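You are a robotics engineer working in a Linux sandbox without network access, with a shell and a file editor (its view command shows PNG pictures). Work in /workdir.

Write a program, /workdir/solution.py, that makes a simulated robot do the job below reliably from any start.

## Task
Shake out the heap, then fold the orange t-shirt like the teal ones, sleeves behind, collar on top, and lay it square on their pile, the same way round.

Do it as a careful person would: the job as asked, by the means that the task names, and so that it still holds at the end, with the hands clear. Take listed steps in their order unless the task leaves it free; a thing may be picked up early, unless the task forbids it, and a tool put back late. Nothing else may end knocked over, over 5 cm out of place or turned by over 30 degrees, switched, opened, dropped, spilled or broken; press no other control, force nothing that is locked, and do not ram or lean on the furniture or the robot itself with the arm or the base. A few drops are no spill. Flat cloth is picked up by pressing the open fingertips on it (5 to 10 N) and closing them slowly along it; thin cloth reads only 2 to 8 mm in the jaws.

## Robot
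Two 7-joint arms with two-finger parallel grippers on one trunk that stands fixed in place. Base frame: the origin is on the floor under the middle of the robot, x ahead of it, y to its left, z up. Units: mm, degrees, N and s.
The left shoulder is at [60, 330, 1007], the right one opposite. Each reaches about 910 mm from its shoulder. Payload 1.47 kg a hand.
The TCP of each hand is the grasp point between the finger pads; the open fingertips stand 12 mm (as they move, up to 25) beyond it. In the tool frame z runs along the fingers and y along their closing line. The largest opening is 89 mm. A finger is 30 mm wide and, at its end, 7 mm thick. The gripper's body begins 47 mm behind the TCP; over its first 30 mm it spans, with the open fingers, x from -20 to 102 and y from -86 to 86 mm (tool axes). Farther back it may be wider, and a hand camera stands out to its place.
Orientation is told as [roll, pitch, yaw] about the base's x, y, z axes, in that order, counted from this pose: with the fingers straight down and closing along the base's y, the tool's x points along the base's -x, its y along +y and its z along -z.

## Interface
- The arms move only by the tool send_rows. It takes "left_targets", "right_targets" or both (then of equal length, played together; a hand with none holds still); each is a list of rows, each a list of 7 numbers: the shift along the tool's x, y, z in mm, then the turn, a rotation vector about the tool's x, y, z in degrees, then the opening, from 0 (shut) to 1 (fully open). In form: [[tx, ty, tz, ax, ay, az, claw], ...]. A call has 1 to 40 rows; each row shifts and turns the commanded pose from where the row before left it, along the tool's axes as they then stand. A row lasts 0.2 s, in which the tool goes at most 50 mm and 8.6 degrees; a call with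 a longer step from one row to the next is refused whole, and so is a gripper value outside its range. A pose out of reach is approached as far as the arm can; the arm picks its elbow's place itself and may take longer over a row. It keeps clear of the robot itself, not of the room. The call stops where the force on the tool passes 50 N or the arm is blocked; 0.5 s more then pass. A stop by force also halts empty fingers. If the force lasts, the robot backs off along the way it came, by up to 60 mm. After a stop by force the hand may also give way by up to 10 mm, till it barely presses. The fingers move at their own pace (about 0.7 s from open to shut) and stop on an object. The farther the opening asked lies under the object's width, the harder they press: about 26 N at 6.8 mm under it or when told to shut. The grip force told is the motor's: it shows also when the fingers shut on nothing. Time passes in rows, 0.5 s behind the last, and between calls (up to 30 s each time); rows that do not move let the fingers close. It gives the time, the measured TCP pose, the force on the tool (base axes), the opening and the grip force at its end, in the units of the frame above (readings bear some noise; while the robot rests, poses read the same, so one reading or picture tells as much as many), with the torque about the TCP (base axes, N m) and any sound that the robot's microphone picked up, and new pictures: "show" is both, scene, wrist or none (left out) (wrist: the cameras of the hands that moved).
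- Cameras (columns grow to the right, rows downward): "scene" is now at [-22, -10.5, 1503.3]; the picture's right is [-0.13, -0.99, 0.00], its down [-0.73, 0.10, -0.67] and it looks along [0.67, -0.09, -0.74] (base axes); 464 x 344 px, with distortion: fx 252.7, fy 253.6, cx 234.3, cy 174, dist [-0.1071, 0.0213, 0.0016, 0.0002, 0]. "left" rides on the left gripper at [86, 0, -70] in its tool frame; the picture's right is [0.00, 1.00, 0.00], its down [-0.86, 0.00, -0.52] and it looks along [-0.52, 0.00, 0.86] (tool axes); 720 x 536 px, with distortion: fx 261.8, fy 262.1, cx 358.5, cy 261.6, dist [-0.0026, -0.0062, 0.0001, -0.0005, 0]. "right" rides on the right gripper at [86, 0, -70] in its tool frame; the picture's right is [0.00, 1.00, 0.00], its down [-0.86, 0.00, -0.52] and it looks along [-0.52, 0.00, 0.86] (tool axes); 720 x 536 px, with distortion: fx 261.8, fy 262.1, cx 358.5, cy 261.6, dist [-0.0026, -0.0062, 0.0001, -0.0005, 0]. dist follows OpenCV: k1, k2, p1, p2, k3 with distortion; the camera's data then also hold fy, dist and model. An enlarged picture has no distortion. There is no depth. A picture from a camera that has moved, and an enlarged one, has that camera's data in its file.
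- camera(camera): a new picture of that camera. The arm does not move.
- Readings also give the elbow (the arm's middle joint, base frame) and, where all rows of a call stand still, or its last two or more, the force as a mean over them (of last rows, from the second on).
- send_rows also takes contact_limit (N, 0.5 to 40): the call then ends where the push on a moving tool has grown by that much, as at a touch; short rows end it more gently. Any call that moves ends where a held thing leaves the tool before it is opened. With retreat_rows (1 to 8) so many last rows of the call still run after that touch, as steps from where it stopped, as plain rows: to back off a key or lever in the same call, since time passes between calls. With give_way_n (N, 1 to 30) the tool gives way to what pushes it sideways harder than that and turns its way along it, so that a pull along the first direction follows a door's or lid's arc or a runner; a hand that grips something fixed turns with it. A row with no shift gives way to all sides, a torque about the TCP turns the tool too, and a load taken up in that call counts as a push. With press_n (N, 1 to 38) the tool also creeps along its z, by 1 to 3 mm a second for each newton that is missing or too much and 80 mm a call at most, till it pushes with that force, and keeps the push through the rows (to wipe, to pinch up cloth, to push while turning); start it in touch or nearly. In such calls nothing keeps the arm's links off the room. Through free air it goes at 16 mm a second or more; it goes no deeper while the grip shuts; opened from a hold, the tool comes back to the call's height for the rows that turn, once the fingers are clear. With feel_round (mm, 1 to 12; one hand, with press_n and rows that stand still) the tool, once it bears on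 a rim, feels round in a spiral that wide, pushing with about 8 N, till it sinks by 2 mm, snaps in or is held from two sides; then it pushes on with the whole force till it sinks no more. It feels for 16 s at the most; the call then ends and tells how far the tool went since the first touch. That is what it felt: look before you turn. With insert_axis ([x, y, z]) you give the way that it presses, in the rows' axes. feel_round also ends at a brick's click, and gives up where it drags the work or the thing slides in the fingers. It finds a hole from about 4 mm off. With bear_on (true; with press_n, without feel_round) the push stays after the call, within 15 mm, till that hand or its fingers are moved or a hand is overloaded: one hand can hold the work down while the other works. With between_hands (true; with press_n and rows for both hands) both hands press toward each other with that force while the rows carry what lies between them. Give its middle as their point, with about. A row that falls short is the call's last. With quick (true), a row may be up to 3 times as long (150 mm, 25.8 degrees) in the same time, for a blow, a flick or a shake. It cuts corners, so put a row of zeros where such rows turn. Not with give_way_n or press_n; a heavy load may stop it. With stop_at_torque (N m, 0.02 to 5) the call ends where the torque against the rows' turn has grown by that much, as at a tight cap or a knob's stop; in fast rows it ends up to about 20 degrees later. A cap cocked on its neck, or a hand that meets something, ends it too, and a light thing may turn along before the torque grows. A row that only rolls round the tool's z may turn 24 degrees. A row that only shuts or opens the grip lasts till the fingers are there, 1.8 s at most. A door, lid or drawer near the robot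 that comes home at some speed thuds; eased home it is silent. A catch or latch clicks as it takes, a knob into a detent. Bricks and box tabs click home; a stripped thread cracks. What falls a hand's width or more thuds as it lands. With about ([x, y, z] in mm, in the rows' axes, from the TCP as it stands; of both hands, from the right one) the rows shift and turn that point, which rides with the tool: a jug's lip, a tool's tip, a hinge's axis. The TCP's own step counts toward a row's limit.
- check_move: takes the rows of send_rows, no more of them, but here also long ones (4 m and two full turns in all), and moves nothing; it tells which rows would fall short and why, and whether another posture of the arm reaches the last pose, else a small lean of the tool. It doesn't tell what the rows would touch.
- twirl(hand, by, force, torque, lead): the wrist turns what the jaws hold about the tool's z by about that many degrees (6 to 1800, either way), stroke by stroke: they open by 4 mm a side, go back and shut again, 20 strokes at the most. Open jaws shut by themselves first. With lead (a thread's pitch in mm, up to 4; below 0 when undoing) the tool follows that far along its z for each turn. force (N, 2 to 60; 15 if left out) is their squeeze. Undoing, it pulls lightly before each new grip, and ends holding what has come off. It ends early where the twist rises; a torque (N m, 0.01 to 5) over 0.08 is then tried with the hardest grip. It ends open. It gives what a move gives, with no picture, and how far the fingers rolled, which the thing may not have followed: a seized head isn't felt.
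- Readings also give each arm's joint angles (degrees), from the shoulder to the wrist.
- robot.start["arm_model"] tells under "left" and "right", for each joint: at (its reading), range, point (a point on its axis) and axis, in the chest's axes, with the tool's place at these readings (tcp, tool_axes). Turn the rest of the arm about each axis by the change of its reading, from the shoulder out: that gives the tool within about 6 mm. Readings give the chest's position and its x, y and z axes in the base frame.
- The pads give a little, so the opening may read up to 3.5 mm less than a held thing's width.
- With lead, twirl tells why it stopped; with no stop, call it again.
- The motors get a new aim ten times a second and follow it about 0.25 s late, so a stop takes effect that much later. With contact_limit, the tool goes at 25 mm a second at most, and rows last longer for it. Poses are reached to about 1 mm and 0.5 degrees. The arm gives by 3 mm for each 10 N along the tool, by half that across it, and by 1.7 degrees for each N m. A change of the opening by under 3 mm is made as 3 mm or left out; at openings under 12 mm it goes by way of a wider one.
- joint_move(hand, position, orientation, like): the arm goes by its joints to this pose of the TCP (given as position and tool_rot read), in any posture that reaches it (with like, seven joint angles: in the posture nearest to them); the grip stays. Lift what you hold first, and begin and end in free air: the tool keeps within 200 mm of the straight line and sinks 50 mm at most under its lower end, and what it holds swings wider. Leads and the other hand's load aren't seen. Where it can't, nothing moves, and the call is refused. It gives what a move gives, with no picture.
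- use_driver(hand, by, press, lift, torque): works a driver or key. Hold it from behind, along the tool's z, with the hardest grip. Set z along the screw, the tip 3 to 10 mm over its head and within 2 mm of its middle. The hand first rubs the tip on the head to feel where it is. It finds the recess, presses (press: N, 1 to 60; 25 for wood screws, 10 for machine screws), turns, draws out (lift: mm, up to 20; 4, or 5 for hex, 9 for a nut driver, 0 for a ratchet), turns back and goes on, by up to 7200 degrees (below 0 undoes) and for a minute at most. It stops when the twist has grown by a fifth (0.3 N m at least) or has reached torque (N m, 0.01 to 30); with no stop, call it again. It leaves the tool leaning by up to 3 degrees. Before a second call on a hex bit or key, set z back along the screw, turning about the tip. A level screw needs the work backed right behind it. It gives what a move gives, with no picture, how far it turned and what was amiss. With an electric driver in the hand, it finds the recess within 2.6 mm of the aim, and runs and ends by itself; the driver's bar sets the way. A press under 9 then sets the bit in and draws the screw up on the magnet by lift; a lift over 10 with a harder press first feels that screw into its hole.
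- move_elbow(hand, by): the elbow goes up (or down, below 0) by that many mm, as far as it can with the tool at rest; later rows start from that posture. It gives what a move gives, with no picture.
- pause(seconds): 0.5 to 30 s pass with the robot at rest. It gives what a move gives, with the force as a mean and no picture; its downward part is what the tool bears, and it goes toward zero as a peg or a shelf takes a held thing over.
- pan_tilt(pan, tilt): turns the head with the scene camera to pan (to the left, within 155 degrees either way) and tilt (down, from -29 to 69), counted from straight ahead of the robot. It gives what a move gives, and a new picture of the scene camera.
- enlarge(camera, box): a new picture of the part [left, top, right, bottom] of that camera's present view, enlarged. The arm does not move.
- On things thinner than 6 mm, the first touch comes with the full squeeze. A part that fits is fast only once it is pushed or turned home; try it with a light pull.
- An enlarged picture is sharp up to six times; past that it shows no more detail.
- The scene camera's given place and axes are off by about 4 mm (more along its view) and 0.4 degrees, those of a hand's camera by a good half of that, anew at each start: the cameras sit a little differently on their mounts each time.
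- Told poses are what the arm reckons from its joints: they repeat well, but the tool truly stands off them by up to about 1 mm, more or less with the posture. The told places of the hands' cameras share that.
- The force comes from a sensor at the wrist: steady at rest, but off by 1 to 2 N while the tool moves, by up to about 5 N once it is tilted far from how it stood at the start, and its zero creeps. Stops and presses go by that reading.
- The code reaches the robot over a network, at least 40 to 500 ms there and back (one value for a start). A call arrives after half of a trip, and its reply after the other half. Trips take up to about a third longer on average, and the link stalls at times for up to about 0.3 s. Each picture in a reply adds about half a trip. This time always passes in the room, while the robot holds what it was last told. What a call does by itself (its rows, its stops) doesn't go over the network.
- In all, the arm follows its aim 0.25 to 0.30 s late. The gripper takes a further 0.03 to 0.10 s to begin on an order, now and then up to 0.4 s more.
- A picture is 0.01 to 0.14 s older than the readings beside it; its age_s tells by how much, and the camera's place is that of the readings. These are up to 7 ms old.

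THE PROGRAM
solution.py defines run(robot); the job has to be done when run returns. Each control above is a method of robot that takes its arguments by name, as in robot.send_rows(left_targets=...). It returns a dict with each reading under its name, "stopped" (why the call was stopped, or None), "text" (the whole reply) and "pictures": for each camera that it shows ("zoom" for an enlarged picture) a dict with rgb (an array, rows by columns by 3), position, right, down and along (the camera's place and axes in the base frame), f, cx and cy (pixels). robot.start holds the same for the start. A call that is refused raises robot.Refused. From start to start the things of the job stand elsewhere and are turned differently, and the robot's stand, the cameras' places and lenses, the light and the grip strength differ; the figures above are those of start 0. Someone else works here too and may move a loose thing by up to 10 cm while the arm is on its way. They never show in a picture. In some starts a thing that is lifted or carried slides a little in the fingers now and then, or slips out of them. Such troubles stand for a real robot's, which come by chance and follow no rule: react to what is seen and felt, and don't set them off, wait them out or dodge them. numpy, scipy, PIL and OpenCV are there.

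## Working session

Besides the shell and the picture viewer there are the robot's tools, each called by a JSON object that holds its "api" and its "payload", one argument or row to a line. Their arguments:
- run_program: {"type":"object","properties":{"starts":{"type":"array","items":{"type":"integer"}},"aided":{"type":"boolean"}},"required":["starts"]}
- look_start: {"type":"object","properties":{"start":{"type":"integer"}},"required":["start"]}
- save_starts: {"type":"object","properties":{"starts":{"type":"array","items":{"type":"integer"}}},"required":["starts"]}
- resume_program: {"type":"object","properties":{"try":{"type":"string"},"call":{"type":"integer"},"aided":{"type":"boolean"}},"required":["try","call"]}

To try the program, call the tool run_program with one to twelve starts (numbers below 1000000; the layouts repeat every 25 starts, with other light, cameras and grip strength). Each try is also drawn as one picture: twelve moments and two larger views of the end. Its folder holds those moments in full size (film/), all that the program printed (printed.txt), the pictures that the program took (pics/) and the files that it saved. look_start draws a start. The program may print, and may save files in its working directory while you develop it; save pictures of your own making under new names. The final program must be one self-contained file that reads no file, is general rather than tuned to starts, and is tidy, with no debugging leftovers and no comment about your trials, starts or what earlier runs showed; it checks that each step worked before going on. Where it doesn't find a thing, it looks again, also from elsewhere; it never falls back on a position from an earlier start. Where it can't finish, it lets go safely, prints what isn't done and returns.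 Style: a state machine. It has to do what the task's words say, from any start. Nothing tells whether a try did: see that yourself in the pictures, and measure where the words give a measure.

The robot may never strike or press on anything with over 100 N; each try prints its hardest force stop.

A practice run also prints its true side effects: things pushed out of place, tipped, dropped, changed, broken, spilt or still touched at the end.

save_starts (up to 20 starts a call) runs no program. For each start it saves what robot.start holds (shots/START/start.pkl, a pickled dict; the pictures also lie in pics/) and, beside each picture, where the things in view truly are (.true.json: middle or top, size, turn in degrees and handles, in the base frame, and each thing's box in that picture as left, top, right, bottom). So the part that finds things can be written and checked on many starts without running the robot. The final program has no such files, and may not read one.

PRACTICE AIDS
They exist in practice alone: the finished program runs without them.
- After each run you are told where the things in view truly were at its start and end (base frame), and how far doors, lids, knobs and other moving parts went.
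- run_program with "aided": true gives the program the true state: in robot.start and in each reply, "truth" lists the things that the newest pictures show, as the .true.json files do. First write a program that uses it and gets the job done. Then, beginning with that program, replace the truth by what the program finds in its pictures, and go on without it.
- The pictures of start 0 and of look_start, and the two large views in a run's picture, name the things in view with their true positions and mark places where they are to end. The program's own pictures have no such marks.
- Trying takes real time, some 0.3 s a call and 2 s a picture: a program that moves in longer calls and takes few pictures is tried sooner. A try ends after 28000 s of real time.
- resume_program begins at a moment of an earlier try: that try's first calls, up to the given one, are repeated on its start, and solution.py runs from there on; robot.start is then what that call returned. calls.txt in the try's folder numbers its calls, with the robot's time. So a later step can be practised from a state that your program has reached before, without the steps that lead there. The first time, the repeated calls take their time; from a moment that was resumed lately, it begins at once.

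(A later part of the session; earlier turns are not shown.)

```bash
cd /workdir; sed -n 330,760p dev/core.py
```

```text
        """Lowest and highest u of the mask at each v."""
        us = np.arange(-350.0, 501)
        return self.limits(self.sample(mask, us, vs).T > 0.5, us)

    @staticmethod
    def limits(lines, steps):
        hit = lines.any(1)
        return np.where(hit, steps[lines.argmax(1)], 0), np.where(hit, steps[::-1][lines[:, ::-1].argmax(1)], 0)

    def centred(self, mask, us):
        """The frame, moved onto the line midway between the mask's sides."""
        low, high = self.sides(mask, us)
        even = abs(high - low - np.median(high - low)) < 10
        if even.sum() < 8:
            return self
        slope, offset = np.polyfit(us[even], (low + high)[even] / 2, 1)
        return Frame(self.at(0, offset), unit(bearing(self.along) + np.degrees(np.arctan(slope))))


Pile = namedtuple('Pile', 'frame length width')
Hem = namedtuple('Hem', 'corners inward')
HemGuess = namedtuple('HemGuess', 'middle inward tries')
Hanging = namedtuple('Hanging', 'depth middle print_seen')


def surface_height(first, second, mask, heights):
    """The height at which the masked texture of a top view agrees best between two pictures."""
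    xy = points(mask)
    xy = xy[::len(xy) // 20000 + 1]
    if len(xy) < 1000:
        raise Trouble('too little is in view to tell its height')
    textures = [(picture, np.clip(detail(picture['rgb']), -0.06, 0.06)) for picture in (first, second)]

    def agreement(z):
        places = np.c_[xy, np.full(len(xy), z)][None]
        a, b = (cv2.remap(texture, *project(picture, places), cv2.INTER_LINEAR)[0] for picture, texture in textures)
        return a @ b / np.sqrt((a @ a) * (b @ b) + 1e-9)

    return float(max(heights, key=agreement))


def find_pile(view):
    """The teal pile, whose collar end has the neckline's notch in its outline; else None."""
    mask = largest_patch(view.teal, 4)
    if mask.sum() < 15000:
        return None
    centre, _, angle = cv2.minAreaRect(np.float32(outline(mask)))

    def notch(way):
        right, middle, left = np.split(Frame(np.array(centre), way).ends(mask, np.arange(-60.0, 61))[1], (42, 79))
        return min(right.max(), left.max()) - np.median(middle)

    along = max((unit(angle + 90 * k) for k in range(4)), key=notch)
    if notch(along) < 4:
        return None
    us = np.arange(-80.0, 71, 5)
    frame = Frame(np.array(centre), along).centred(mask, us)
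    low, high = frame.sides(mask, us)
    near, far = frame.ends(mask, np.arange(-70.0, 71, 2))
    near, far = np.median(near), far.max()
    return Pile(Frame(frame.at((near + far) / 2, 0), frame.along), far - near, np.percentile(high - low, 80))


def find_hem(view, expected):
    """Places to pinch at the ends of a straight edge that a single stitch line runs along; else None."""
    rim, inward = rim_of(view.shirt)
    depths = np.arange(-2.0, 30)
    level = values_at(np.log(np.float32(view.rgb).sum(2) + 12), rim + depths[:, None, None] * inward)
    level = ndimage.gaussian_filter(level, (0.6, 2.5), mode=('nearest', 'wrap'))
    dip = np.min([np.roll(level, k, 0) for k in (-6, -5, -4, -3, 3, 4)], 0) - level
    weight = np.interp(depths, (3, 4, 9, 19, 23), (0, 0.5, 1, 1, 0))
    stitch = (np.clip((dip - 0.03) / 0.05, 0, 1) * weight[:, None]).max(0)
    before, after = rim - np.roll(rim, 9, 0), np.roll(rim, -9, 0) - rim
    bend = wrapped(np.degrees(np.arctan2(*after.T[::-1]) - np.arctan2(*before.T[::-1])))
    corner = np.clip(bend / 75, -0.3, 1) + bend / 2000
    total = np.cumsum(np.r_[0, np.tile(stitch - np.maximum(-bend - 20, 0) / 6, 2)])
    first, count = np.meshgrid(np.arange(len(rim)), np.arange(120, 171), indexing='ij')
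    last = (first + count) % len(rim)
    chord = np.linalg.norm(rim[last] - rim[first], axis=2)
    score = ((total[first + count] - total[first]) / 155 + 0.2 * (corner[first] + corner[last])
             - 1.5 * (1 - chord / (2 * count)) - np.maximum(chord - BODY_WIDTH + 4, 0) / 100)
    if expected is not None:
        score += 0.35 * (np.linalg.norm((rim[first] + rim[last]) / 2 - expected, axis=2) < 55)
    best = np.unravel_index(score.argmax(), score.shape)
    if score[best] < 0.78:
        return None
    first, last = first[best], last[best]
    way = unit(bearing(across(rim[last] - rim[first])))
    return Hem([rim[index % len(rim)] + HEM_BITE * way for index in (first + 8, last - 8)], way)


def find_front(view, along, folded_width):
    """The middle line of a shirt lying front up, roughly `along`, with its origin at the print; else None."""
    if view.print.sum() < 0.7 * np.pi * PRINT_RADIUS ** 2:
        return None
    centre = points(view.print).mean(0)
    frame = Frame(centre, along)
    vs, us = np.arange(25.0, 71), np.arange(-230.0, -110, 10)
    for _ in range(3):
        necks = []
        for side in (1, -1):
            far = frame.ends(view.shirt, side * vs)[1]
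            necks.append(frame.at(far.max(), side * vs[far > far.max() - 2].mean()))
        collar, waist = np.mean(necks, 0), centre
        if abs(np.linalg.norm(collar - centre) - PRINT_TO_COLLAR) > 25:
            return None
        edges = np.median(frame.sides(view.shirt, us), axis=1)
        if edges[1] - edges[0] > 0.7 * folded_width:
            halves = np.where(abs(edges) > (BODY_WIDTH + folded_width) / 4, BODY_WIDTH, folded_width) / 2
            waist = frame.at(us.mean(), np.mean(edges - halves * (-1, 1)))
        along = unit(bearing(collar - waist))
        frame = Frame(collar + along * ((centre - collar) @ along), along)
    return frame


def find_ends(view, allowed, side):
    """Two places to pinch on the outline, the second of them the more likely to be a fresh end.

    They are its two farthest points (side None), its two far corners (0), or one side's near corner and its far point.
    """
    rim = outline(view.shirt)[::2]
    rim = rim[values_at(allowed, rim) > 0.5]
    if len(rim) < 10:
        raise Trouble('no edge of the shirt can be reached')
    cloth = points(view.shirt)
    corners = [rim[(rim @ (0.3, way)).argmax()] for way in (1, -1)]
    if side:
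        ends = rim[(rim @ (-0.6, side)).argmax()], rim[rim[:, 0].argmax()]
    elif side == 0 and corners[0][1] - corners[1][1] > ABREAST + 15:
        ends = sorted(corners, key=lambda end: abs(end[1] - cloth[:, 1].mean()))
    else:
        distances = cdist(rim, rim)
        ends = sorted(rim[list(np.unravel_index(distances.argmax(), distances.shape))], key=lambda end: end[0])
    return [cloth[np.linalg.norm(cloth - end, axis=1) < 32].mean(0) for end in ends]


def find_overhangs(views, pile):
    """How far the packet stands out along the pile's four edges, from views above its right and its left side."""
    frame, length, width = pile
    us, vs = np.arange(-0.4 * length, 0.33 * length, 4), np.arange(-0.37 * width, 0.37 * width, 4)
    sides = [side * frame.sides(view.shirt, us)[side > 0] - width / 2 for side, view in zip((-1, 1), views)]
    near, far = np.mean([frame.ends(hull_of(view.shirt), vs) for view in views], 0)     # the print notches the fold
    return sides + [-near - length / 2, np.array([np.median(far) - length / 2])]


def find_hanging(picture, table, hands):
    """What the head sees of the shirt below the hands, whose middle is given."""
    below, y = np.mgrid[0:int(hands[2] - table):2, -300:300:2]
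    places = np.dstack([np.full(y.shape, hands[0] + 10), hands[1] + y, hands[2] - below])
    orange = hues(redraw([picture], places))[0] - View([picture], table).wood_red > 0.33
    cloth = largest_patch(orange, 2)
    if cloth.sum() < 3000:
        raise Trouble('no shirt hangs from the hands')
    body = cloth & (below > 120)
    front = (cloth & ~orange)[np.hypot(below - PRINT_TO_HEM + 15, y) < PRINT_RADIUS + 30]
    return Hanging(np.percentile(below[cloth], 99), y[body].mean() if body.any() else 0.0, front.mean() > 0.1)


# ---------------------------------------------------------------------------- motion

class Arms:
    """Moves the hands through poses and keeps watch on what they hold."""

    def __init__(self, robot):
        self.robot = robot
        self.reading = robot.start
        self.aim = {}
        self.pinched = {}       # hand: the pose in which it shut, till it opens again
        self.holding = set()    # those of them that have cloth

    def rotation(self, hand):
        turn = Rotation.from_euler('xyz', self.reading[hand + '_tool_rot'], degrees=True)
        return turn.as_matrix() @ np.diag([-1.0, 1, -1])

    def tip(self, hand):
        return self.reading[hand + '_position'] + TIP * self.rotation(hand)[:, 2]

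    def poses(self, hands=SIDE):
        return {hand: np.r_[self.tip(hand), self.aim[hand][3:]] for hand in hands}

    def half_gap(self):
        return np.linalg.norm(self.tip('left') - self.tip('right')) / 2

    def park(self, z, hands=SIDE):
        """Takes the arms by their joints into the posture that every step starts from, elbows up and in."""
        places = {hand: np.array([600.0, 220 * SIDE[hand], z]) for hand in hands}
        waiting = sorted(hands, key=lambda hand: -np.linalg.norm(places[hand] - self.tip(OTHER[hand])))
        for hand in waiting:
            try:
                self.reading = self.robot.joint_move(hand=hand, position=list(places[hand] + (0, 0, TIP)),
                                                     orientation=[0, 0, 180], like=POSTURE)
            except self.robot.Refused:
                if waiting.count(hand) > 1:
                    raise
                waiting.append(hand)
                continue
            self.aim[hand] = pose(places[hand], z, claw=0.4)
            if self.reading['stopped']:
                raise Trouble(self.reading['stopped'])

    def plan(self, legs):
        """Cuts legs into rows of poses. A leg maps hands to poses and may name a 'step' or 'rows'."""
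        current = self.poses([hand for hand in SIDE if any(hand in leg for leg in legs)])
        path = []
        for leg in legs:
            goal = {hand: in_reach(hand, leg[hand]) if hand in leg else p for hand, p in current.items()}
            count = leg.get('rows', 1)
            for hand in goal:
                change = goal[hand] - current[hand]
                lean, spin = np.hypot(change[3], change[4]), abs(change[5])
                length = np.linalg.norm(change[:3]) + TIP * np.radians(lean)
                turn = 1.03 * np.hypot(lean, spin) + 0.3 * min(lean, spin)
                count = max(count, int(np.ceil(length / leg.get('step', 48))), int(np.ceil(turn / 8.3)))
            for share in np.arange(1, count + 1) / count:
                path.append({hand: in_reach(hand, p + share * (goal[hand] - p), limit=ARM_LENGTH + 6)
                             for hand, p in current.items()})
            current = goal
        return path

    def rows(self, hand, poses, speed):
        place, tool = np.array(self.reading[hand + '_position'], float), self.rotation(hand)
        if angle_between(tool, axes(self.aim[hand])) < 1:
            tool = axes(self.aim[hand])
        rows = []
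        for p in poses:
            shift = tool.T @ (p[:3] - TIP * axes(p)[:, 2] - place)
            turn = Rotation.from_matrix(tool.T @ axes(p)).as_rotvec(degrees=True)
            shift *= min(1, 49.8 * speed / (np.linalg.norm(shift) + 1e-9))
            turn *= min(1, 8.55 * speed / (np.linalg.norm(turn) + 1e-9))
            rows.append([*map(float, shift), *map(float, turn), float(np.clip(p[6], 0, 1))])
            place, tool = place + tool @ shift, tool @ Rotation.from_rotvec(turn, degrees=True).as_matrix()
        return rows

    def miss(self, row):
        return max(np.linalg.norm(p[:3] - self.tip(hand)) + 2 * angle_between(self.rotation(hand), axes(p))
                   for hand, p in row.items())

    def move(self, *legs, show='none', **options):
        """Plays the legs; a row that falls short is skipped, a few times. Returns the pictures."""
        path = self.plan(legs)
        for _ in range(5 + len(path) // 40):
            part = path[:40]
            targets = {hand + '_targets': self.rows(hand, [row[hand] for row in part], 3 if 'quick' in options else 1)
                       for hand in part[0]}
            self.reading = self.robot.send_rows(**targets, show=show, **options)
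            misses = [self.miss(row) for row in part]
            last = len(part) - 1 if misses[-1] < 12 and not self.reading['stopped'] else int(np.argmin(misses))
            self.aim.update(part[last])
            path = path[last + 1:]
            self.check_grips()
            if self.reading['stopped'] and 'contact_limit' not in options:
                raise Trouble(self.reading['stopped'])
            if self.reading['stopped'] or not path:
                return self.reading['pictures']
        raise Trouble('the arms cannot go that way')

    def check_grips(self):
        empty = {hand for hand in self.holding if self.reading[hand + '_opening'] < EMPTY}
        self.holding -= empty
        if empty:
            raise Trouble('no cloth in the %s hand' % ' and '.join(sorted(empty)))

    def press(self, poses, force):
        """Lets the fingertips sink from these poses till they press with that force."""
        resting = {hand: self.reading[hand + '_ft_force'][2] for hand in poses}
        for _ in range(8):
            rows = {hand + '_targets': [[0, 0, 0, 0, 0, 0, float(p[6])]] * 3 for hand, p in poses.items()}
            self.reading = self.robot.send_rows(**rows, press_n=force)
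            if self.reading['stopped']:
                raise Trouble(self.reading['stopped'])
            if all(self.reading[hand + '_ft_force'][2] > min(resting[hand], 0) + 0.4 * force for hand in poses):
                return
        raise Trouble('the fingers found nothing to press on')

    def pinch(self, grips, drifts, press):
        """Presses the open fingertips on the cloth and closes them, drifting along the closing line."""
        self.move(*({hand: backed_off(p, up) for hand, p in grips.items()} | {'rows': rows}
                    for up, rows in ((20, 1), (8, 2))))
        self.press(grips, press)
        rows = {}
        for hand, p in grips.items():
            claws = np.linspace(p[6], 0, round(p[6] / 0.075) + 1)[1:]
            step = axes(p).T @ np.r_[drifts[hand], 0] / len(claws)
            rows[hand + '_targets'] = [[*map(float, step), 0, 0, 0, float(claw)] for claw in claws]
            self.aim[hand] = shifted(p, claw=0)
        self.reading = self.robot.send_rows(**rows, press_n=press)
        self.pinched.update(self.poses(grips))
        self.holding.update(grips)
        self.check_grips()

    def release(self, sweep, claw=0.3, sink=0.0, back=35.0):
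        """Opens the shut hands and strokes the pinched edge down along `sweep` before they rise."""
        poses, self.pinched, self.holding = self.poses(self.pinched), {}, set()
        way = unit(bearing(sweep))
        legs = ((5 * way, 2, 0, {'rows': 3}), (0.4 * sweep, 3 - sink, 0, {'step': 10}), (sweep, 3 - sink, 0, {'step': 10}))
        legs += ((sweep, 3, back, {}),) * (back > 0) + ((sweep, 90 - back, back, {}),)
        self.move(*({hand: backed_off(shifted(p, by, up, claw=claw), off) for hand, p in poses.items()} | pace
                    for by, up, off, pace in legs))


# ---------------------------------------------------------------------------- the job

class Job:
    """The state machine: each state is a method that returns the next one."""

    def __init__(self, robot):
        self.robot = robot
        self.arms = Arms(robot)
        self.tries = Counter()
        self.table = min(robot.start[hand + '_position'][2] for hand in SIDE) - 290    # until it is measured
        self.edge = self.lane = self.obstacles = self.bare = None
        self.pile = self.pile_top = None
        self.nudged = 0.0
        self.view = self.hem = self.front = self.side = None
        self.smooth = False         # spread, and not disturbed since
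        self.mishaps = 0            # steps in a row that went wrong
        self.shakes = 0             # shake-outs since the hem was last held
        self.fresh_side = None      # where the end lies that hung lowest the time before; 0 after a hang at full length
        self.hem_guess = None       # set while the hem's ends can be trusted to be its corners
        self.tucks = Counter()
        self.missing = 'the shirt is not shaken out, folded or on the pile'

    def run(self):
        state = self.survey
        while state:
            name = state.__name__
            self.tries[name] += 1
            if self.tries[name] > MOST_TRIES.get(name, np.inf):
                state = self.give_up
                continue
            try:
                state = state()
            except (Trouble, self.robot.Refused) as trouble:
                print('%s: %s' % (name, trouble))
                self.mishaps += 1
                state = self.let_go if name == 'recover' else self.recover if self.pile else self.survey

    # -- states

    def survey(self):
        """Finds the table and the pile, from two viewpoints."""
        self.arms.park(self.table + 215)
        overview = self.overview(aside=90 * (self.tries['survey'] - 1))
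        rough = View(overview, self.table)
        teal = largest_patch(rough.teal, 4)
        if teal.sum() < 15000:
            raise Trouble('the teal pile is not in view')
        closeup = self.closeup(0.92 * points(teal).mean(0) + 0.08 * overview[0]['position'][:2])
        bare = eroded(rough.wood & View(closeup, self.table).wood, 15)
        self.table = surface_height(overview[0], closeup[0], bare, self.table + np.arange(-100, 100, 2))
        spots = points(eroded(View(overview, self.table).wood, 50))
        if not len(spots):
            raise Trouble('no bare spot of the table is in view')
        self.table = self.feel(spots[np.linalg.norm(spots - (540, 160), axis=1).argmin()], self.table)
        top = eroded(largest_patch(View(closeup, self.table + 40).teal, 4), 12)
        seen = surface_height(overview[0], closeup[0], top, self.table + np.arange(5, 150))
        self.pile_top = self.feel(points(top).mean(0), seen) + PILE_GIVE
        self.view = View(overview, self.table + 3)
        ground = opened(self.view.wood | self.view.shirt, 8)[:, -150 - CORNER[1]:150 - CORNER[1]]
        self.edge = float(np.median(ground.argmax(0)) + CORNER[0])
        self.bare = eroded(self.view.wood, 6)
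        self.pile = self.pile_in(closeup)
        return self.look

    def sight_pile(self):
        """Finds the pile again after it has moved."""
        self.view = View(self.overview(), self.table + 3)
        teal = points(largest_patch(self.view.teal, 4))
        if not len(teal):
            raise Trouble('the teal pile is not in view')
        self.pile, self.bare = self.pile_in(self.closeup(teal.mean(0))), eroded(self.view.wood, 6)
        return self.look

    def look(self):
        """Looks at the shirt from above and chooses what it needs next."""
        self.arms.park(self.table + PARK_HEIGHT)
        for aside in (0, 200, -120):
            self.view = View(self.overview(aside), self.table + 3)
            if self.view.shirt.sum() > 8000:
                break
        else:
            print('The orange shirt is nowhere on the table.')
            return self.give_up
        self.map_obstacles()
        x, y = points(self.view.shirt).mean(0)
        if self.mishaps >= 3 or not self.edge + 70 < x < FARTHEST_PINCH - 40 or abs(y) > 180:
            return self.fetch
        if (self.view.teal & self.bare).sum() > 1200:
            return self.sight_pile
        self.front = find_front(self.view, unit(0), self.pile.width)
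        if self.smooth and self.front and self.lies_ready():
            return self.choose_fold()
        self.smooth = False
        self.tucks.clear()
        guess = self.hem_guess
        self.hem = guess and guess.tries and find_hem(self.view, guess.middle)
        if self.hem and self.hem.inward @ guess.inward > 0.85 and np.max(self.hem.corners, 0)[0] < FARTHEST_PINCH - 35:
            return self.spread
        return self.shake_out

    def shake_out(self):
        """Takes two ends, shakes the shirt and draws it out; once they are the sleeves, the hem shows."""
        last_side = self.fresh_side
        old, fresh = find_ends(self.view, self.pinchable(), last_side)
        side = 1 if fresh[1] > old[1] else -1
        self.take_ends({hand: self.within_reach(hand, fresh if SIDE[hand] == side else old) for hand in SIDE})
        spins = dict.fromkeys(SIDE, 0)
        half, hanging = self.lift_and_shake(spins)
        self.shakes += 1
        self.missing = 'the shirt is shaken out, but not folded or on the pile'
        self.draw_out(half, spins, hanging)
        length = hanging.depth / HANG_LENGTH
        self.fresh_side = 0 if length > 0.96 and last_side != 0 else side
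        if self.shakes > 4 or (2 * half > SLEEVE_GRIP and 0.6 < length < 0.93):
            self.hem_guess = HemGuess(None, unit(180), 3)
        return self.look

    def spread(self):
        """Hangs the shirt from its hem corners and lays it flat, or turns it if its front faces the robot."""
        corners, inward = np.maximum(self.hem.corners, (self.edge + 12, -np.inf)), self.hem.inward
        right, left = sorted(corners, key=lambda corner: -corner[0] if inward[1] > 0.7 else corner[1])
        spin = wrapped(bearing(inward) + 90, -60, 180)
        choices = {wrapped(spin + flip + off): abs(off) + flip / 3 for flip in (0, 180) for off in range(-40, 41, 10)}
        grips = {hand: self.clear_grip(hand, corner, self.surface(corner), choices, 0.35, self.lean_past(hand, corner, other))
                 for hand, corner, other in (('left', left, right), ('right', right, left))}
        self.take(grips, drift=15 * inward)
        tries, self.shakes = self.hem_guess.tries - 1, 0
        spins = {hand: 90 * np.sign(wrapped(p[5] + 90 - bearing(left - right))) for hand, p in grips.items()}
        half, hanging = self.lift_and_shake(spins)
        if abs(2 * half - HEM_GRIP) > 35 or hanging.depth < HANG_LENGTH - 45:
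            print('spread: the shirt does not hang from both hem corners')
```

```bash
cd /workdir; sed -n 760,1260p dev/core.py
```

```text
            print('spread: the shirt does not hang from both hem corners')
            self.draw_out(half, spins, hanging)
            self.fresh_side = 0
        elif hanging.print_seen:
            self.hem_guess = HemGuess(self.turn(half), unit(90), max(tries, 1))
        else:
            deeper = (corners - self.hem.corners)[:, 0].mean()
            x_end = np.clip(HEM_X + deeper, self.edge + 12, self.edge + 28)
            self.draw_out(half, spins, Hanging(HANG_LENGTH, 0, False), x_end, HEM_SWEEP)
            self.hem_guess, self.fresh_side = HemGuess(np.array([self.edge, self.lane]), unit(0), tries), 0
            self.smooth = True
        return self.look

    def tuck(self):
        """Peels one side up along its fold line and lays it back on top of the hanging sleeve."""
        front, side, shirt = self.front, self.side, self.view.shirt
        out = side * across(front.along)
        far, near = ('left', 'right')[::side]
        low_line, high_line = side * (self.pile.width / 2 - np.array(FOLD_INSETS[self.tucks[-side] > 0]))
        hem, shoulder = (np.median(end) for end in front.ends(shirt, low_line - side * np.arange(15.0)))
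        low_end, high_end = front.at(hem + 23, low_line), front.at(shoulder - 20, high_line)
        low_end += front.along * max(0, self.edge + 20 - low_end[0])
        spin = bearing(front.along)
        self.take({far: touching(far, high_end + 3 * out, self.table, spin, TUCK_CLAW),
                   near: touching(near, low_end + 3 * out, self.table, spin, TUCK_CLAW, NEAR_LEAN * front.along)},
                  drift=-7 * out)
        held = self.arms.poses()
        self.tucks[side] += 1
        self.smooth, self.hem_guess = False, None
        legs = []
        for inward, up, pull, step in TUCK_PATH:
            leg = {hand: shifted(p, front.along * pull * (0.15 if hand == far else -0.85) - out * inward, up)
                   for hand, p in held.items()}
            excess = max(0, np.linalg.norm(leg[far][:3] - SHOULDER[far]) - TUCK_REACH)
            legs.append({hand: shifted(p, -excess * front.along) for hand, p in leg.items()} | {'step': step})
        self.arms.move(*legs)
        self.arms.release(TUCK_SWEEP * out)
        self.smooth, self.mishaps = True, 0
        return self.look

    def nudge(self):
        """Slides a pile that lies beyond the right arm's reach a little nearer, pushing on its left side."""
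        frame, length, width = self.pile
        out, travel = across(frame.along), self.nudge_needed()
        beside = pose(frame.at(0.3 * length, width / 2 + 40), self.table + 7, spin=bearing(out))
        self.nudged += travel
        self.arms.move({'left': shifted(beside, up=140)}, {'left': shifted(beside, up=55)})
        self.arms.move({'left': beside, 'step': 5}, {'left': shifted(beside, -(25 + travel) * out), 'step': 5},
                       contact_limit=12)
        pushed = self.arms.poses()['left']
        self.arms.move({'left': shifted(pushed, 20 * out, 5), 'step': 15}, {'left': shifted(pushed, 20 * out, 140)})
        return self.sight_pile

    def stack(self):
        """Lifts the strip at the line that halves it and lays the hanging packet on the pile."""
        front, shirt, left = self.front, self.view.shirt, across(self.front.along)
        fold = np.median(front.ends(shirt, np.arange(-25.0, 26))[1]) - self.pile.length
        edges = [np.median(edge) for edge in front.sides(shirt, fold + np.arange(-5.0, 25))]
        self.take({hand: touching(hand, front.at(fold, edges[side > 0] - STACK_INSET * side), self.table,
                                  bearing(side * left), STACK_CLAW, -STACK_LEAN * side * left)
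                   for hand, side in SIDE.items()}, drift=7 * front.along, press=STACK_PRESS)
        held = self.arms.poses()
        self.smooth = False
        self.missing = 'the shirt is not folded on the pile'
        self.arms.move(*({hand: shifted(p, front.along * ahead + left * SIDE[hand] * STACK_PULL / 2, up,
                                        -left * SIDE[hand] * (STACK_ROLL - STACK_LEAN) * min(up / 140, 1))
                          for hand, p in held.items()} | {'step': 30}
                         for ahead, up in ((10, 35), (60, 140), (100, 240), (60, self.pile_top - self.table + 280))))
        self.lay_on_pile()
        return self.inspect

    def inspect(self):
        """Measures the packet against the pile; one that is not neat is folded anew."""
        frame, length, width = self.pile
        self.arms.park(self.table + PARK_HEIGHT, ['right'])
        views = [View(self.closeup(frame.at(0, side * width / 2)), self.pile_top + 12, gap=35) for side in (-1, 1)]
        self.view = view = views[1]
        if not all(view.shirt.any() for view in views):
            raise Trouble('the shirt is not on the pile')
        overhangs = find_overhangs(views, self.pile)
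        beyond = np.concatenate(overhangs)
        uncovered = opened(view.teal, 3) & (ndimage.distance_transform_edt(~view.shirt) > MOST_SHORTFALL + 10)
        front = find_front(view, frame.along, width)
        if not front or abs((front.at(PRINT_TO_COLLAR, 0) - frame.origin) @ across(frame.along)) > MOST_SHORTFALL:
            self.missing = 'the shirt on the pile is not smooth, with its collar in the middle'
        elif uncovered.sum() > 300:
            self.missing = 'the shirt does not cover the pile'
        elif max(edge.max() - np.median(edge) for edge in overhangs) > MOST_PROTRUSION:
            self.missing = 'a part of the shirt sticks out'
        elif beyond.max() > MOST_OVERHANG + 2 * (self.tries['stack'] - 1) or beyond.min() < -MOST_SHORTFALL:
            self.missing = 'the shirt is not square on the pile (%.0f mm off)' % abs(beyond).max()
        else:
            print('The shirt lies folded on the pile, within %.0f mm of its edges.' % abs(beyond).max())
            return self.finish
        print('inspect: %s' % self.missing)
        return self.fetch if self.tries['stack'] < MOST_TRIES['stack'] else self.give_up

    def fetch(self):
        """Lifts the shirt with one hand where two cannot get on with it, as from the pile."""
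        middle = points(self.view.shirt).mean(0)
        self.view = View(self.closeup(middle), self.surface(middle) + 10)
        inside = np.minimum(ndimage.distance_transform_edt(self.view.shirt), 30) * self.pinchable()
        if inside.max() < 5:
            raise Trouble('the shirt cannot be reached')
        places = points(inside == inside.max())
        place = places[places[:, 0].argmax()]
        hand = 'left' if place[1] > 0 else 'right'
        self.arms.park(self.table + PARK_HEIGHT)
        self.take({hand: self.end_grip(hand, self.within_reach(hand, place), 20)})
        self.smooth, self.mishaps, self.shakes = False, 0, 0
        self.missing = 'the shirt is not folded on the pile'
        self.arms.move({hand: shifted(self.arms.poses()[hand], up=250), 'step': 30})
        return self.recover

    def recover(self):
        """Puts down what is still held: straight away, or drawn out on the table if it is high up."""
        arms = self.arms
        poses = arms.poses()
        if any(poses[hand][2] - p[2] > 200 for hand, p in arms.pinched.items()):
            arms.pinched = {hand: arms.pinched[hand] for hand in arms.holding}
            self.withdraw([hand for hand in SIDE if hand not in arms.holding])
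            if arms.holding:
                self.draw_aslant()
            self.fresh_side = self.hem_guess = None
        elif arms.pinched:
            arms.move({hand: shifted(poses[hand], up=min(0, max(p[2], self.surface(poses[hand][:2])) + 12 - poses[hand][2]))
                       for hand, p in arms.pinched.items()} | {'step': 25})
        if arms.pinched:
            arms.release(-8 * unit(0), claw=0.45)
        self.withdraw(SIDE)
        return self.look

    def let_go(self):
        """Opens both hands where they are and eases them apart, when putting down has failed too."""
        self.arms.pinched, self.arms.holding = {}, set()
        self.smooth, self.fresh_side, self.hem_guess = False, None, None
        poses = self.arms.poses()
        self.arms.move(*({hand: shifted(p, (0, SIDE[hand] * aside), up, claw=0.4) for hand, p in poses.items()} | {'rows': 4}
                         for aside, up in ((0, 2), (80, 40))), contact_limit=15)
        return self.recover

    def give_up(self):
        """Lets go and reports what is left undone."""
        print('Not done: %s.' % self.missing)
        self.arms.holding.clear()
        try:
            self.arms.move({hand: shifted(p, up=2, claw=0.6) for hand, p in self.arms.poses(self.arms.aim).items()})
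            self.finish()
        except (Trouble, self.robot.Refused) as trouble:
            print('The hands could not be drawn back: %s' % trouble)

    def finish(self):
        self.arms.move({hand: shifted(p, up=max(0, self.table + 160 - p[2]))
                        for hand, p in self.arms.poses(self.arms.aim).items()})

    # -- seeing

    def pictures_from(self, xy, height):
        """A wide and an enlarged picture from the left hand."""
        wide = self.arms.move({'left': pose(xy, self.table + height, (18, 0), claw=1)}, show='wrist')['left']
        return [wide, self.robot.enlarge(camera='left', box=[130, 0, 590, 342])['pictures']['zoom']]

    def overview(self, aside=0):
        return self.pictures_from((610, 50 + aside), 410)

    def closeup(self, xy):
        return self.pictures_from(np.clip(xy - (40, 0), (450, 0), (720, 500)), 290)

    def pile_in(self, closeup):
        pile = find_pile(View(closeup, self.pile_top - 15))
        if not pile:
            raise Trouble('the teal pile does not show its outline')
        if abs(bearing(pile.frame.along)) > MOST_PILE_TURN:
            raise Trouble('the pile is turned too far for the hands to lay the shirt on it')
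        return pile

    def feel(self, xy, z):
        """Measures by touch the height of a surface that was seen at about z."""
        above = pose(xy, z + 32, claw=0.35)
        self.arms.move({'left': shifted(above, up=140)}, {'left': shifted(above, up=30)}, {'left': above, 'step': 12})
        self.arms.press({'left': above}, PRESS)
        felt = self.arms.tip('left')[2]
        self.arms.move({'left': shifted(above, up=140)})
        return felt

    def map_obstacles(self):
        """Finds what stands on the table, and a free lane between it and the pile."""
        view = self.view
        x, y = np.indices(EXTENT) + CORNER[:, None, None]
        own_hand = (x < self.edge + 200) & (y < -290)
        standing = opened(view.grey & ~hull_of(view.shirt) & (x > self.edge + 40) & ~own_hand, 8)
        taken = points((standing | opened(view.teal, 5)) & (x < self.edge + 470))[:, 1]
        lane = min(max(LANE, taken[taken < 0].max(initial=-300) + 190), taken[taken > 0].min(initial=300) - 190)
        self.lane = np.clip(lane, LANE - 50, LANE + 50)
        self.obstacles = ~eroded(~standing, 26)      # from one side, rims seem farther off than they are

    def pinchable(self):
        """The part of the table within reach and clear of what stands on it."""
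        allowed = eroded(~self.obstacles, 10)
        allowed[:int(self.edge) + 8 - CORNER[0]] = allowed[FARTHEST_PINCH - CORNER[0]:] = False
        return allowed

    def within_reach(self, hand, xy):
        """The place on the shirt nearest to xy that this hand can pinch."""
        cloth = np.r_[[xy], points(eroded(self.view.shirt, 10) & self.pinchable())]
        cloth = cloth[np.linalg.norm(cloth - SHOULDER[hand][:2], axis=1) < PINCH_REACH]
        if not len(cloth):
            raise Trouble('the %s hand cannot reach the shirt' % hand)
        return cloth[np.linalg.norm(cloth - xy, axis=1).argmin()]

    def surface(self, xy):
        """Height of what lies under a place: the pile or the table."""
        frame, length, width = self.pile
        offset = xy - frame.origin
        on_pile = abs(offset @ frame.along) < length / 2 + 15 and abs(offset @ across(frame.along)) < width / 2 + 15
        return self.pile_top if on_pile else self.table

    def headroom(self, p):
        """How far the hand's knuckles and camera stay above what lies under them."""
        return min(z - (self.table + 85 if values_at(self.obstacles, [(x, y)])[0] else self.surface(np.array([x, y])))
                   for x, y, z in p[:3] + HAND_BODY @ axes(p).T)

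    def clear_grip(self, hand, xy, z, spins, claw, lean=(0, 0)):
        """The most upright touching pose that is in reach and has headroom; `spins` maps spins to their cost."""
        def cost(p):
            faults = max(0, 15 - self.headroom(p)) + max(0, arm_span(hand, p) - ARM_LENGTH)
            return spins[p[5]] + np.hypot(*p[3:5]) + 8 * faults

        best = min((touching(hand, xy, z, spin, claw, lean) for spin in spins if abs(spin) < 135), key=cost)
        if self.headroom(best) < 15:
            best = min((touching(hand, xy, z, spin, claw, lean + tilt * unit(spin))
                        for spin in spins for tilt in (0, -10, 10, -20, 20) if abs(spin) < 135), key=cost)
        if self.headroom(best) < 0 or np.hypot(*best[3:5]) > 52:
            raise Trouble('there is no room for the %s hand' % hand)
        return best

    def end_grip(self, hand, xy, thickness, lean=(0, 0)):
        spins = {-SIDE[hand] * off: off for off in (0, 30, 60, 90)}
        return self.clear_grip(hand, xy, self.surface(xy) + thickness, spins, 0.42, lean)

    @staticmethod
    def lean_past(hand, place, other):
        """The nearer of two hands in line leans its wrist back, away from the other arm."""
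        if other[0] - place[0] <= IN_LINE:
            return 0, 0
        ahead, aside = place - SHOULDER[hand][:2]
        room = np.clip((ahead - np.sqrt(max(CRAMPED ** 2 - aside ** 2, 0))) / HAND_LENGTH, 0, 1)
        return min(np.interp(abs(other[1] - place[1]), (100, ABREAST), (NEAR_LEAN, 0)), np.degrees(np.arcsin(room))), 0

    def lies_ready(self):
        """Whether the shirt lies at full length and width, in the lane, collar away from the robot."""
        front = self.front
        hem = np.median(front.ends(self.view.shirt, np.arange(-60.0, 61, 5))[0])
        low, high = front.sides(self.view.shirt, np.arange(hem + 40, -40, 10))
        tucked = sum(self.tucks[side] > 0 for side in (-1, 1))
        least_width = (BODY_WIDTH - 22, (BODY_WIDTH + self.pile.width) / 2 - 28, self.pile.width - 22)[tucked]
        return (abs(hem + PRINT_TO_HEM) < 35 and np.median(high - low) > least_width and abs(bearing(front.along)) < 10
                and abs(front.origin[1] - self.lane) < (70 if tucked else 50)
                and abs(front.origin[0] - PRINT_TO_HEM - self.edge) < 45)

    def choose_fold(self):
        """The next fold. A tuck draws the shirt toward its side, so the side with more room comes first."""
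        edges = self.front.sides(self.view.shirt, np.arange(20 - PRINT_TO_HEM, PRINT_TO_COLLAR, 4))
        for self.side in (1, -1) if self.front.origin[1] < -LANE else (-1, 1):
            if (edges[self.side > 0] * self.side).max() > self.pile.width / 2 + 16 and self.tucks[self.side] < 2:
                return self.tuck
        return self.nudge if self.nudge_needed() > 11 else self.stack

    def nudge_needed(self):
        """How far the pile's side should be pushed to bring its collar end within the right arm's reach."""
        frame, length, width = self.pile
        room = frame.sample(self.view.wood, 0.3 * length + np.arange(-20.0, 21), width / 2 + np.arange(60.0, 110))
        lacking = length / 2 - STACK_SHORT - self.farthest_over_pile(width / 2 - 24, self.pile_top + length)
        return min(0.8 * lacking, MOST_NUDGE - self.nudged) if room.mean() > 0.5 else 0

    def still_there(self, picture, xy):
        """Whether a hand's camera sees the cloth round xy as the last look did."""
        view = View([picture], self.view.z)
        around = xy + np.mgrid[-45:46:3, -45:46:3].reshape(2, -1).T
        known = values_at((view.orange | view.wood) & (view.rgb.max(2) < 250), around) > 0.9
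        changed = abs(values_at(view.orange, around) - values_at(self.view.orange, around)) > 0.5
        return known.mean() < 0.25 or changed[known].mean() < 0.25

    # -- handling

    def take(self, grips, drift=None, hover=95, press=PRESS):
        """Hovers over the grips, makes sure the cloth has not been moved, and pinches it."""
        above = {hand: shifted(p, up=hover) for hand, p in grips.items()}
        legs = [above]
        if len(grips) == 2:
            gap = grips['left'][:2] - grips['right'][:2]
            near = 'left' if gap[0] < 0 else 'right'
            if abs(gap[0]) > abs(gap[1]):
                legs.insert(0, above | {near: shifted(above[near], (100, 190 * SIDE[near]), 50, -above[near][3:5])})
            elif gap[1] < 240:
                legs.insert(0, {hand: shifted(p, (0, 60 * SIDE[hand]), 30) for hand, p in above.items()})
        pictures = self.arms.move(*legs, show='wrist')
        if not all(self.still_there(pictures[hand], p[:2]) for hand, p in grips.items()):
            raise Trouble('the shirt has been moved')
        self.arms.pinch(grips, {hand: 7 * SIDE[hand] * -across(unit(p[5])) if drift is None else drift
                                for hand, p in grips.items()}, press)

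    def take_ends(self, ends):
        """Pinches two ends; if they lie too close for that, the first is drawn aside before the second."""
        grips = {hand: self.end_grip(hand, end, 0, self.lean_past(hand, end, ends[OTHER[hand]]))
                 for hand, end in ends.items()}
        gap = ends['left'] - ends['right']
        if abs(gap[0]) > IN_LINE or gap[1] > ABREAST:
            self.take(grips, hover=130)
            return
        first, second = ('right', 'left') if ends['left'][1] > 0 else ('left', 'right')
        side = SIDE[first]
        self.arms.move({second: pose((540, side * min(side * ends[first][1] - 300, -210)), self.table + 200, claw=0.42)})
        self.take({first: grips[first]}, hover=130)
        held = self.arms.poses()[first]
        way = unit(side * np.clip(abs(bearing(ends[first] - ends[second])), 70, 110))
        place = np.maximum(ends[second] + 215 * way, (self.edge + 50, -np.inf))
        height = max(held[2], self.surface(place)) + 28
        self.arms.move({first: pose(held, height, held[3:5], held[5])}, {first: pose(place, height)})
        self.take({second: grips[second]}, hover=130)

    def lift_and_shake(self, spins):
        """Lifts the shirt clear, draws it taut and shakes it. Returns half the hands' gap and the sight."""
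        arms = self.arms
        held = arms.poses()
        start, gap = (held['left'][:2] + held['right'][:2]) / 2, held['left'][:2] - held['right'][:2]
        centre, z = np.array([HANG_X, 0]), self.table + HANG_HEIGHT
        half, angle = max(0.45 * np.linalg.norm(gap), 105), wrapped(bearing(gap), -90)
        legs = [{hand: shifted(p, up=40) for hand, p in held.items()}]
        for share, lower in ((0.2, 230), (0.6, 90), (1, 0)):
            middle, reach = start + share * (centre - start), half * unit(angle + share * (90 - angle))
            legs.append({hand: in_reach(hand, pose(middle + SIDE[hand] * reach, z - lower, (1 - share) * p[3:5],
                                                   p[5] + share * (spins[hand] - p[5])), limit=ARM_LENGTH - 18)
                         for hand, p in held.items()})
        arms.move(*legs)
        self.fresh_side, self.hem_guess = None, None
        arms.move({hand: shifted(p, (0, SIDE[hand] * (285 - half))) for hand, p in arms.poses().items()} | {'step': 5},
                  contact_limit=TAUT)
        half = arms.half_gap() - 1.5 * TAUT
        top = abreast(centre, half, z + 80, spins)
        bottom = {hand: shifted(p, up=-100) for hand, p in top.items()}
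        arms.move(top)
        pictures = arms.move(*(leg | {'step': 140} for leg in (bottom, bottom, top, top, bottom, bottom)),
                             quick=True, show='scene')
        return half, find_hanging(pictures['scene'], self.table, np.r_[centre, z - 20])

    def draw_out(self, half, spins, hanging, x_end=None, sweep=8):
        """Lowers the hanging shirt while drawing it toward the robot, and lets go at x_end, clear of the pile."""
        depth, y = np.clip(hanging.depth, 220, HANG_LENGTH), self.lane - np.clip(hanging.middle, -50, 50)
        x_end = x_end or np.clip(FAR_END - depth, self.edge + 30, self.edge + 70)
        frame, length, width = self.pile
        nearby = points(self.obstacles[:int(x_end) + 130 - CORNER[0], :-CORNER[1]])[:, 1]
        left = min(y + half, frame.at(np.array([-length, length]) / 2, -width / 2)[:, 1].min() - 40)
        right = max(left - 2 * half, RIGHT_LIMIT, nearby.max(initial=-np.inf) + 35)
        y_end, half_end = (left + right) / 2, max((left - right) / 2, min(half, ABREAST / 2))
        last = abreast(np.array([x_end, y_end]), half_end, self.table + 30, spins, lean=(HEM_LEAN, 0))
        for p in last.values():
            p[2] = self.table + 5 + clearance(p, 0.3)
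        first = np.array([min(x_end + depth + 15, 895), y, self.table + depth + 15, half])
        legs = []
        for share in (0, 0, 1 / 3, 2 / 3, 1):
            x, y, z, half = first + share * (np.array([x_end + 35, y_end, last['left'][2] + 22, half_end]) - first)
            legs.append(abreast(np.array([x, y]), half, z, spins, lean=(HEM_LEAN * share, 0)) | {'step': 38 if share else 48})
        self.arms.move(*legs, last | {'step': 20})
        self.arms.release(-sweep * unit(0))
        self.mishaps = 0

    def draw_aslant(self):
        """Draws out a shirt that hangs in no known way; from one hand it goes across the lane."""
        arms = self.arms
        half = min(arms.half_gap(), 200) * (len(arms.holding) - 1)
        aslant = sum(SIDE[hand] for hand in arms.holding)
        way = ((HANG_X, 0, 510), (FAR_END + 50, -70, 490), (self.edge + 90, 170, 125), (self.edge + 70, 180, 15))
        arms.move({hand: shifted(p, up=max(0, self.table + 400 - p[2])) for hand, p in arms.poses(arms.holding).items()},
                  *({hand: pose((x, self.lane + aslant * y + SIDE[hand] * half), self.table + up) for hand in arms.holding}
                    | {'step': 38} for x, y, up in way))

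    def withdraw(self, hands):
        """Opens and raises empty hands, then parks them."""
        raised = {hand: shifted(p, up=max(0, self.surface(p[:2]) + 95 - p[2]), claw=0.4)
                  for hand, p in self.arms.poses(hands).items()}
        if raised:
            height = self.table + PARK_HEIGHT + 80
            self.arms.move(raised, {hand: pose((min(p[0], 720), p[1] + 70 * SIDE[hand]), max(p[2], height), spin=p[5], claw=0.4)
                                    for hand, p in raised.items()})
            self.arms.park(height, hands)

    def turn(self, half):
        """Lays the hem down a quarter turn round, for the hands to swap corners. Returns its middle."""
        x = self.edge + 45 + half
        spins = dict.fromkeys(SIDE, 90)
        legs = [abreast(np.array([x, self.lane + y]), half, self.table + up, spins, angle, lean)
                for y, up, angle, lean in ((40, 445, 50, (0, 0)), (110, 430, 20, (15, 0)), (120, 220, 0, (18, 0)),
                                           (-15, 45, 0, (20, 0)), (-45, 30, 0, (20, 0)))]
        for p in legs[-1].values():
            p[2] = self.table + 5 + clearance(p, 0.3)
        self.arms.move(*legs[:3], legs[3] | {'step': 35}, legs[4] | {'step': 18})
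        self.arms.release(HEM_SWEEP * unit(-90), back=0)
        self.mishaps = 0
        return np.array([x, self.lane - 65])

    def farthest_over_pile(self, half, z):
        """The farthest u over the pile to which the right hand can carry the packet."""
        us = np.arange(-200.0, 201)
        offsets = np.c_[self.pile.frame.at(us, -half), np.full(len(us), z)] - SHOULDER['right']
        return us[np.linalg.norm(offsets, axis=1) < FULL_REACH].max(initial=us[0])

    def over_pile(self, half, u, z, roll):
        """Poses that hold the packet's fold across the pile at u."""
        frame = self.pile.frame
        u = min(u, self.farthest_over_pile(half, z))
        ahead, left = np.r_[frame.along, 0], np.r_[across(frame.along), 0]
        along = Rotation.from_rotvec(-LAY_LEAN * left, degrees=True).apply((0, 0, -1))
        return {hand: pointing(hand, np.r_[frame.at(u, side * half), z],
                               *Rotation.from_rotvec(-side * roll * ahead, degrees=True).apply([along, side * left]))
                for hand, side in SIDE.items()}

    def lay_on_pile(self):
        """Touches the collar down at the pile's collar end and draws the fold back to its other end."""
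        arms, half, length = self.arms, self.arms.half_gap(), self.pile.length
        top = self.pile_top + length - STACK_BITE + 2
        first, last = min(length / 2 - STACK_SHORT, self.farthest_over_pile(half, top)), STACK_BITE - length / 2
        ready = self.over_pile(half, first - 10, top + 32, STACK_ROLL)
        arms.move(self.over_pile(half, -length / 2, top + 55, STACK_ROLL) | {'step': 30},
                  ready | {'step': 22}, ready | {'rows': 4})
        arms.move(self.over_pile(half, first, top + 32, STACK_ROLL) | {'rows': 2},
                  *(self.over_pile(half, first + share * (last - first), top + share * (self.pile_top + 26 - top),
                                   STACK_ROLL + (STACK_LEAN - STACK_ROLL) * share ** 2) | {'step': step}
                    for share, step in ((0, 48), (0.2, 25), (0.5, 22), (0.85, 20))),
                  self.over_pile(half, last, self.pile_top + 17, STACK_LEAN) | {'step': 10})
        arms.release(-45 * self.pile.frame.along, claw=0.35, sink=SINK)


def run(robot):
    Job(robot).run()
```

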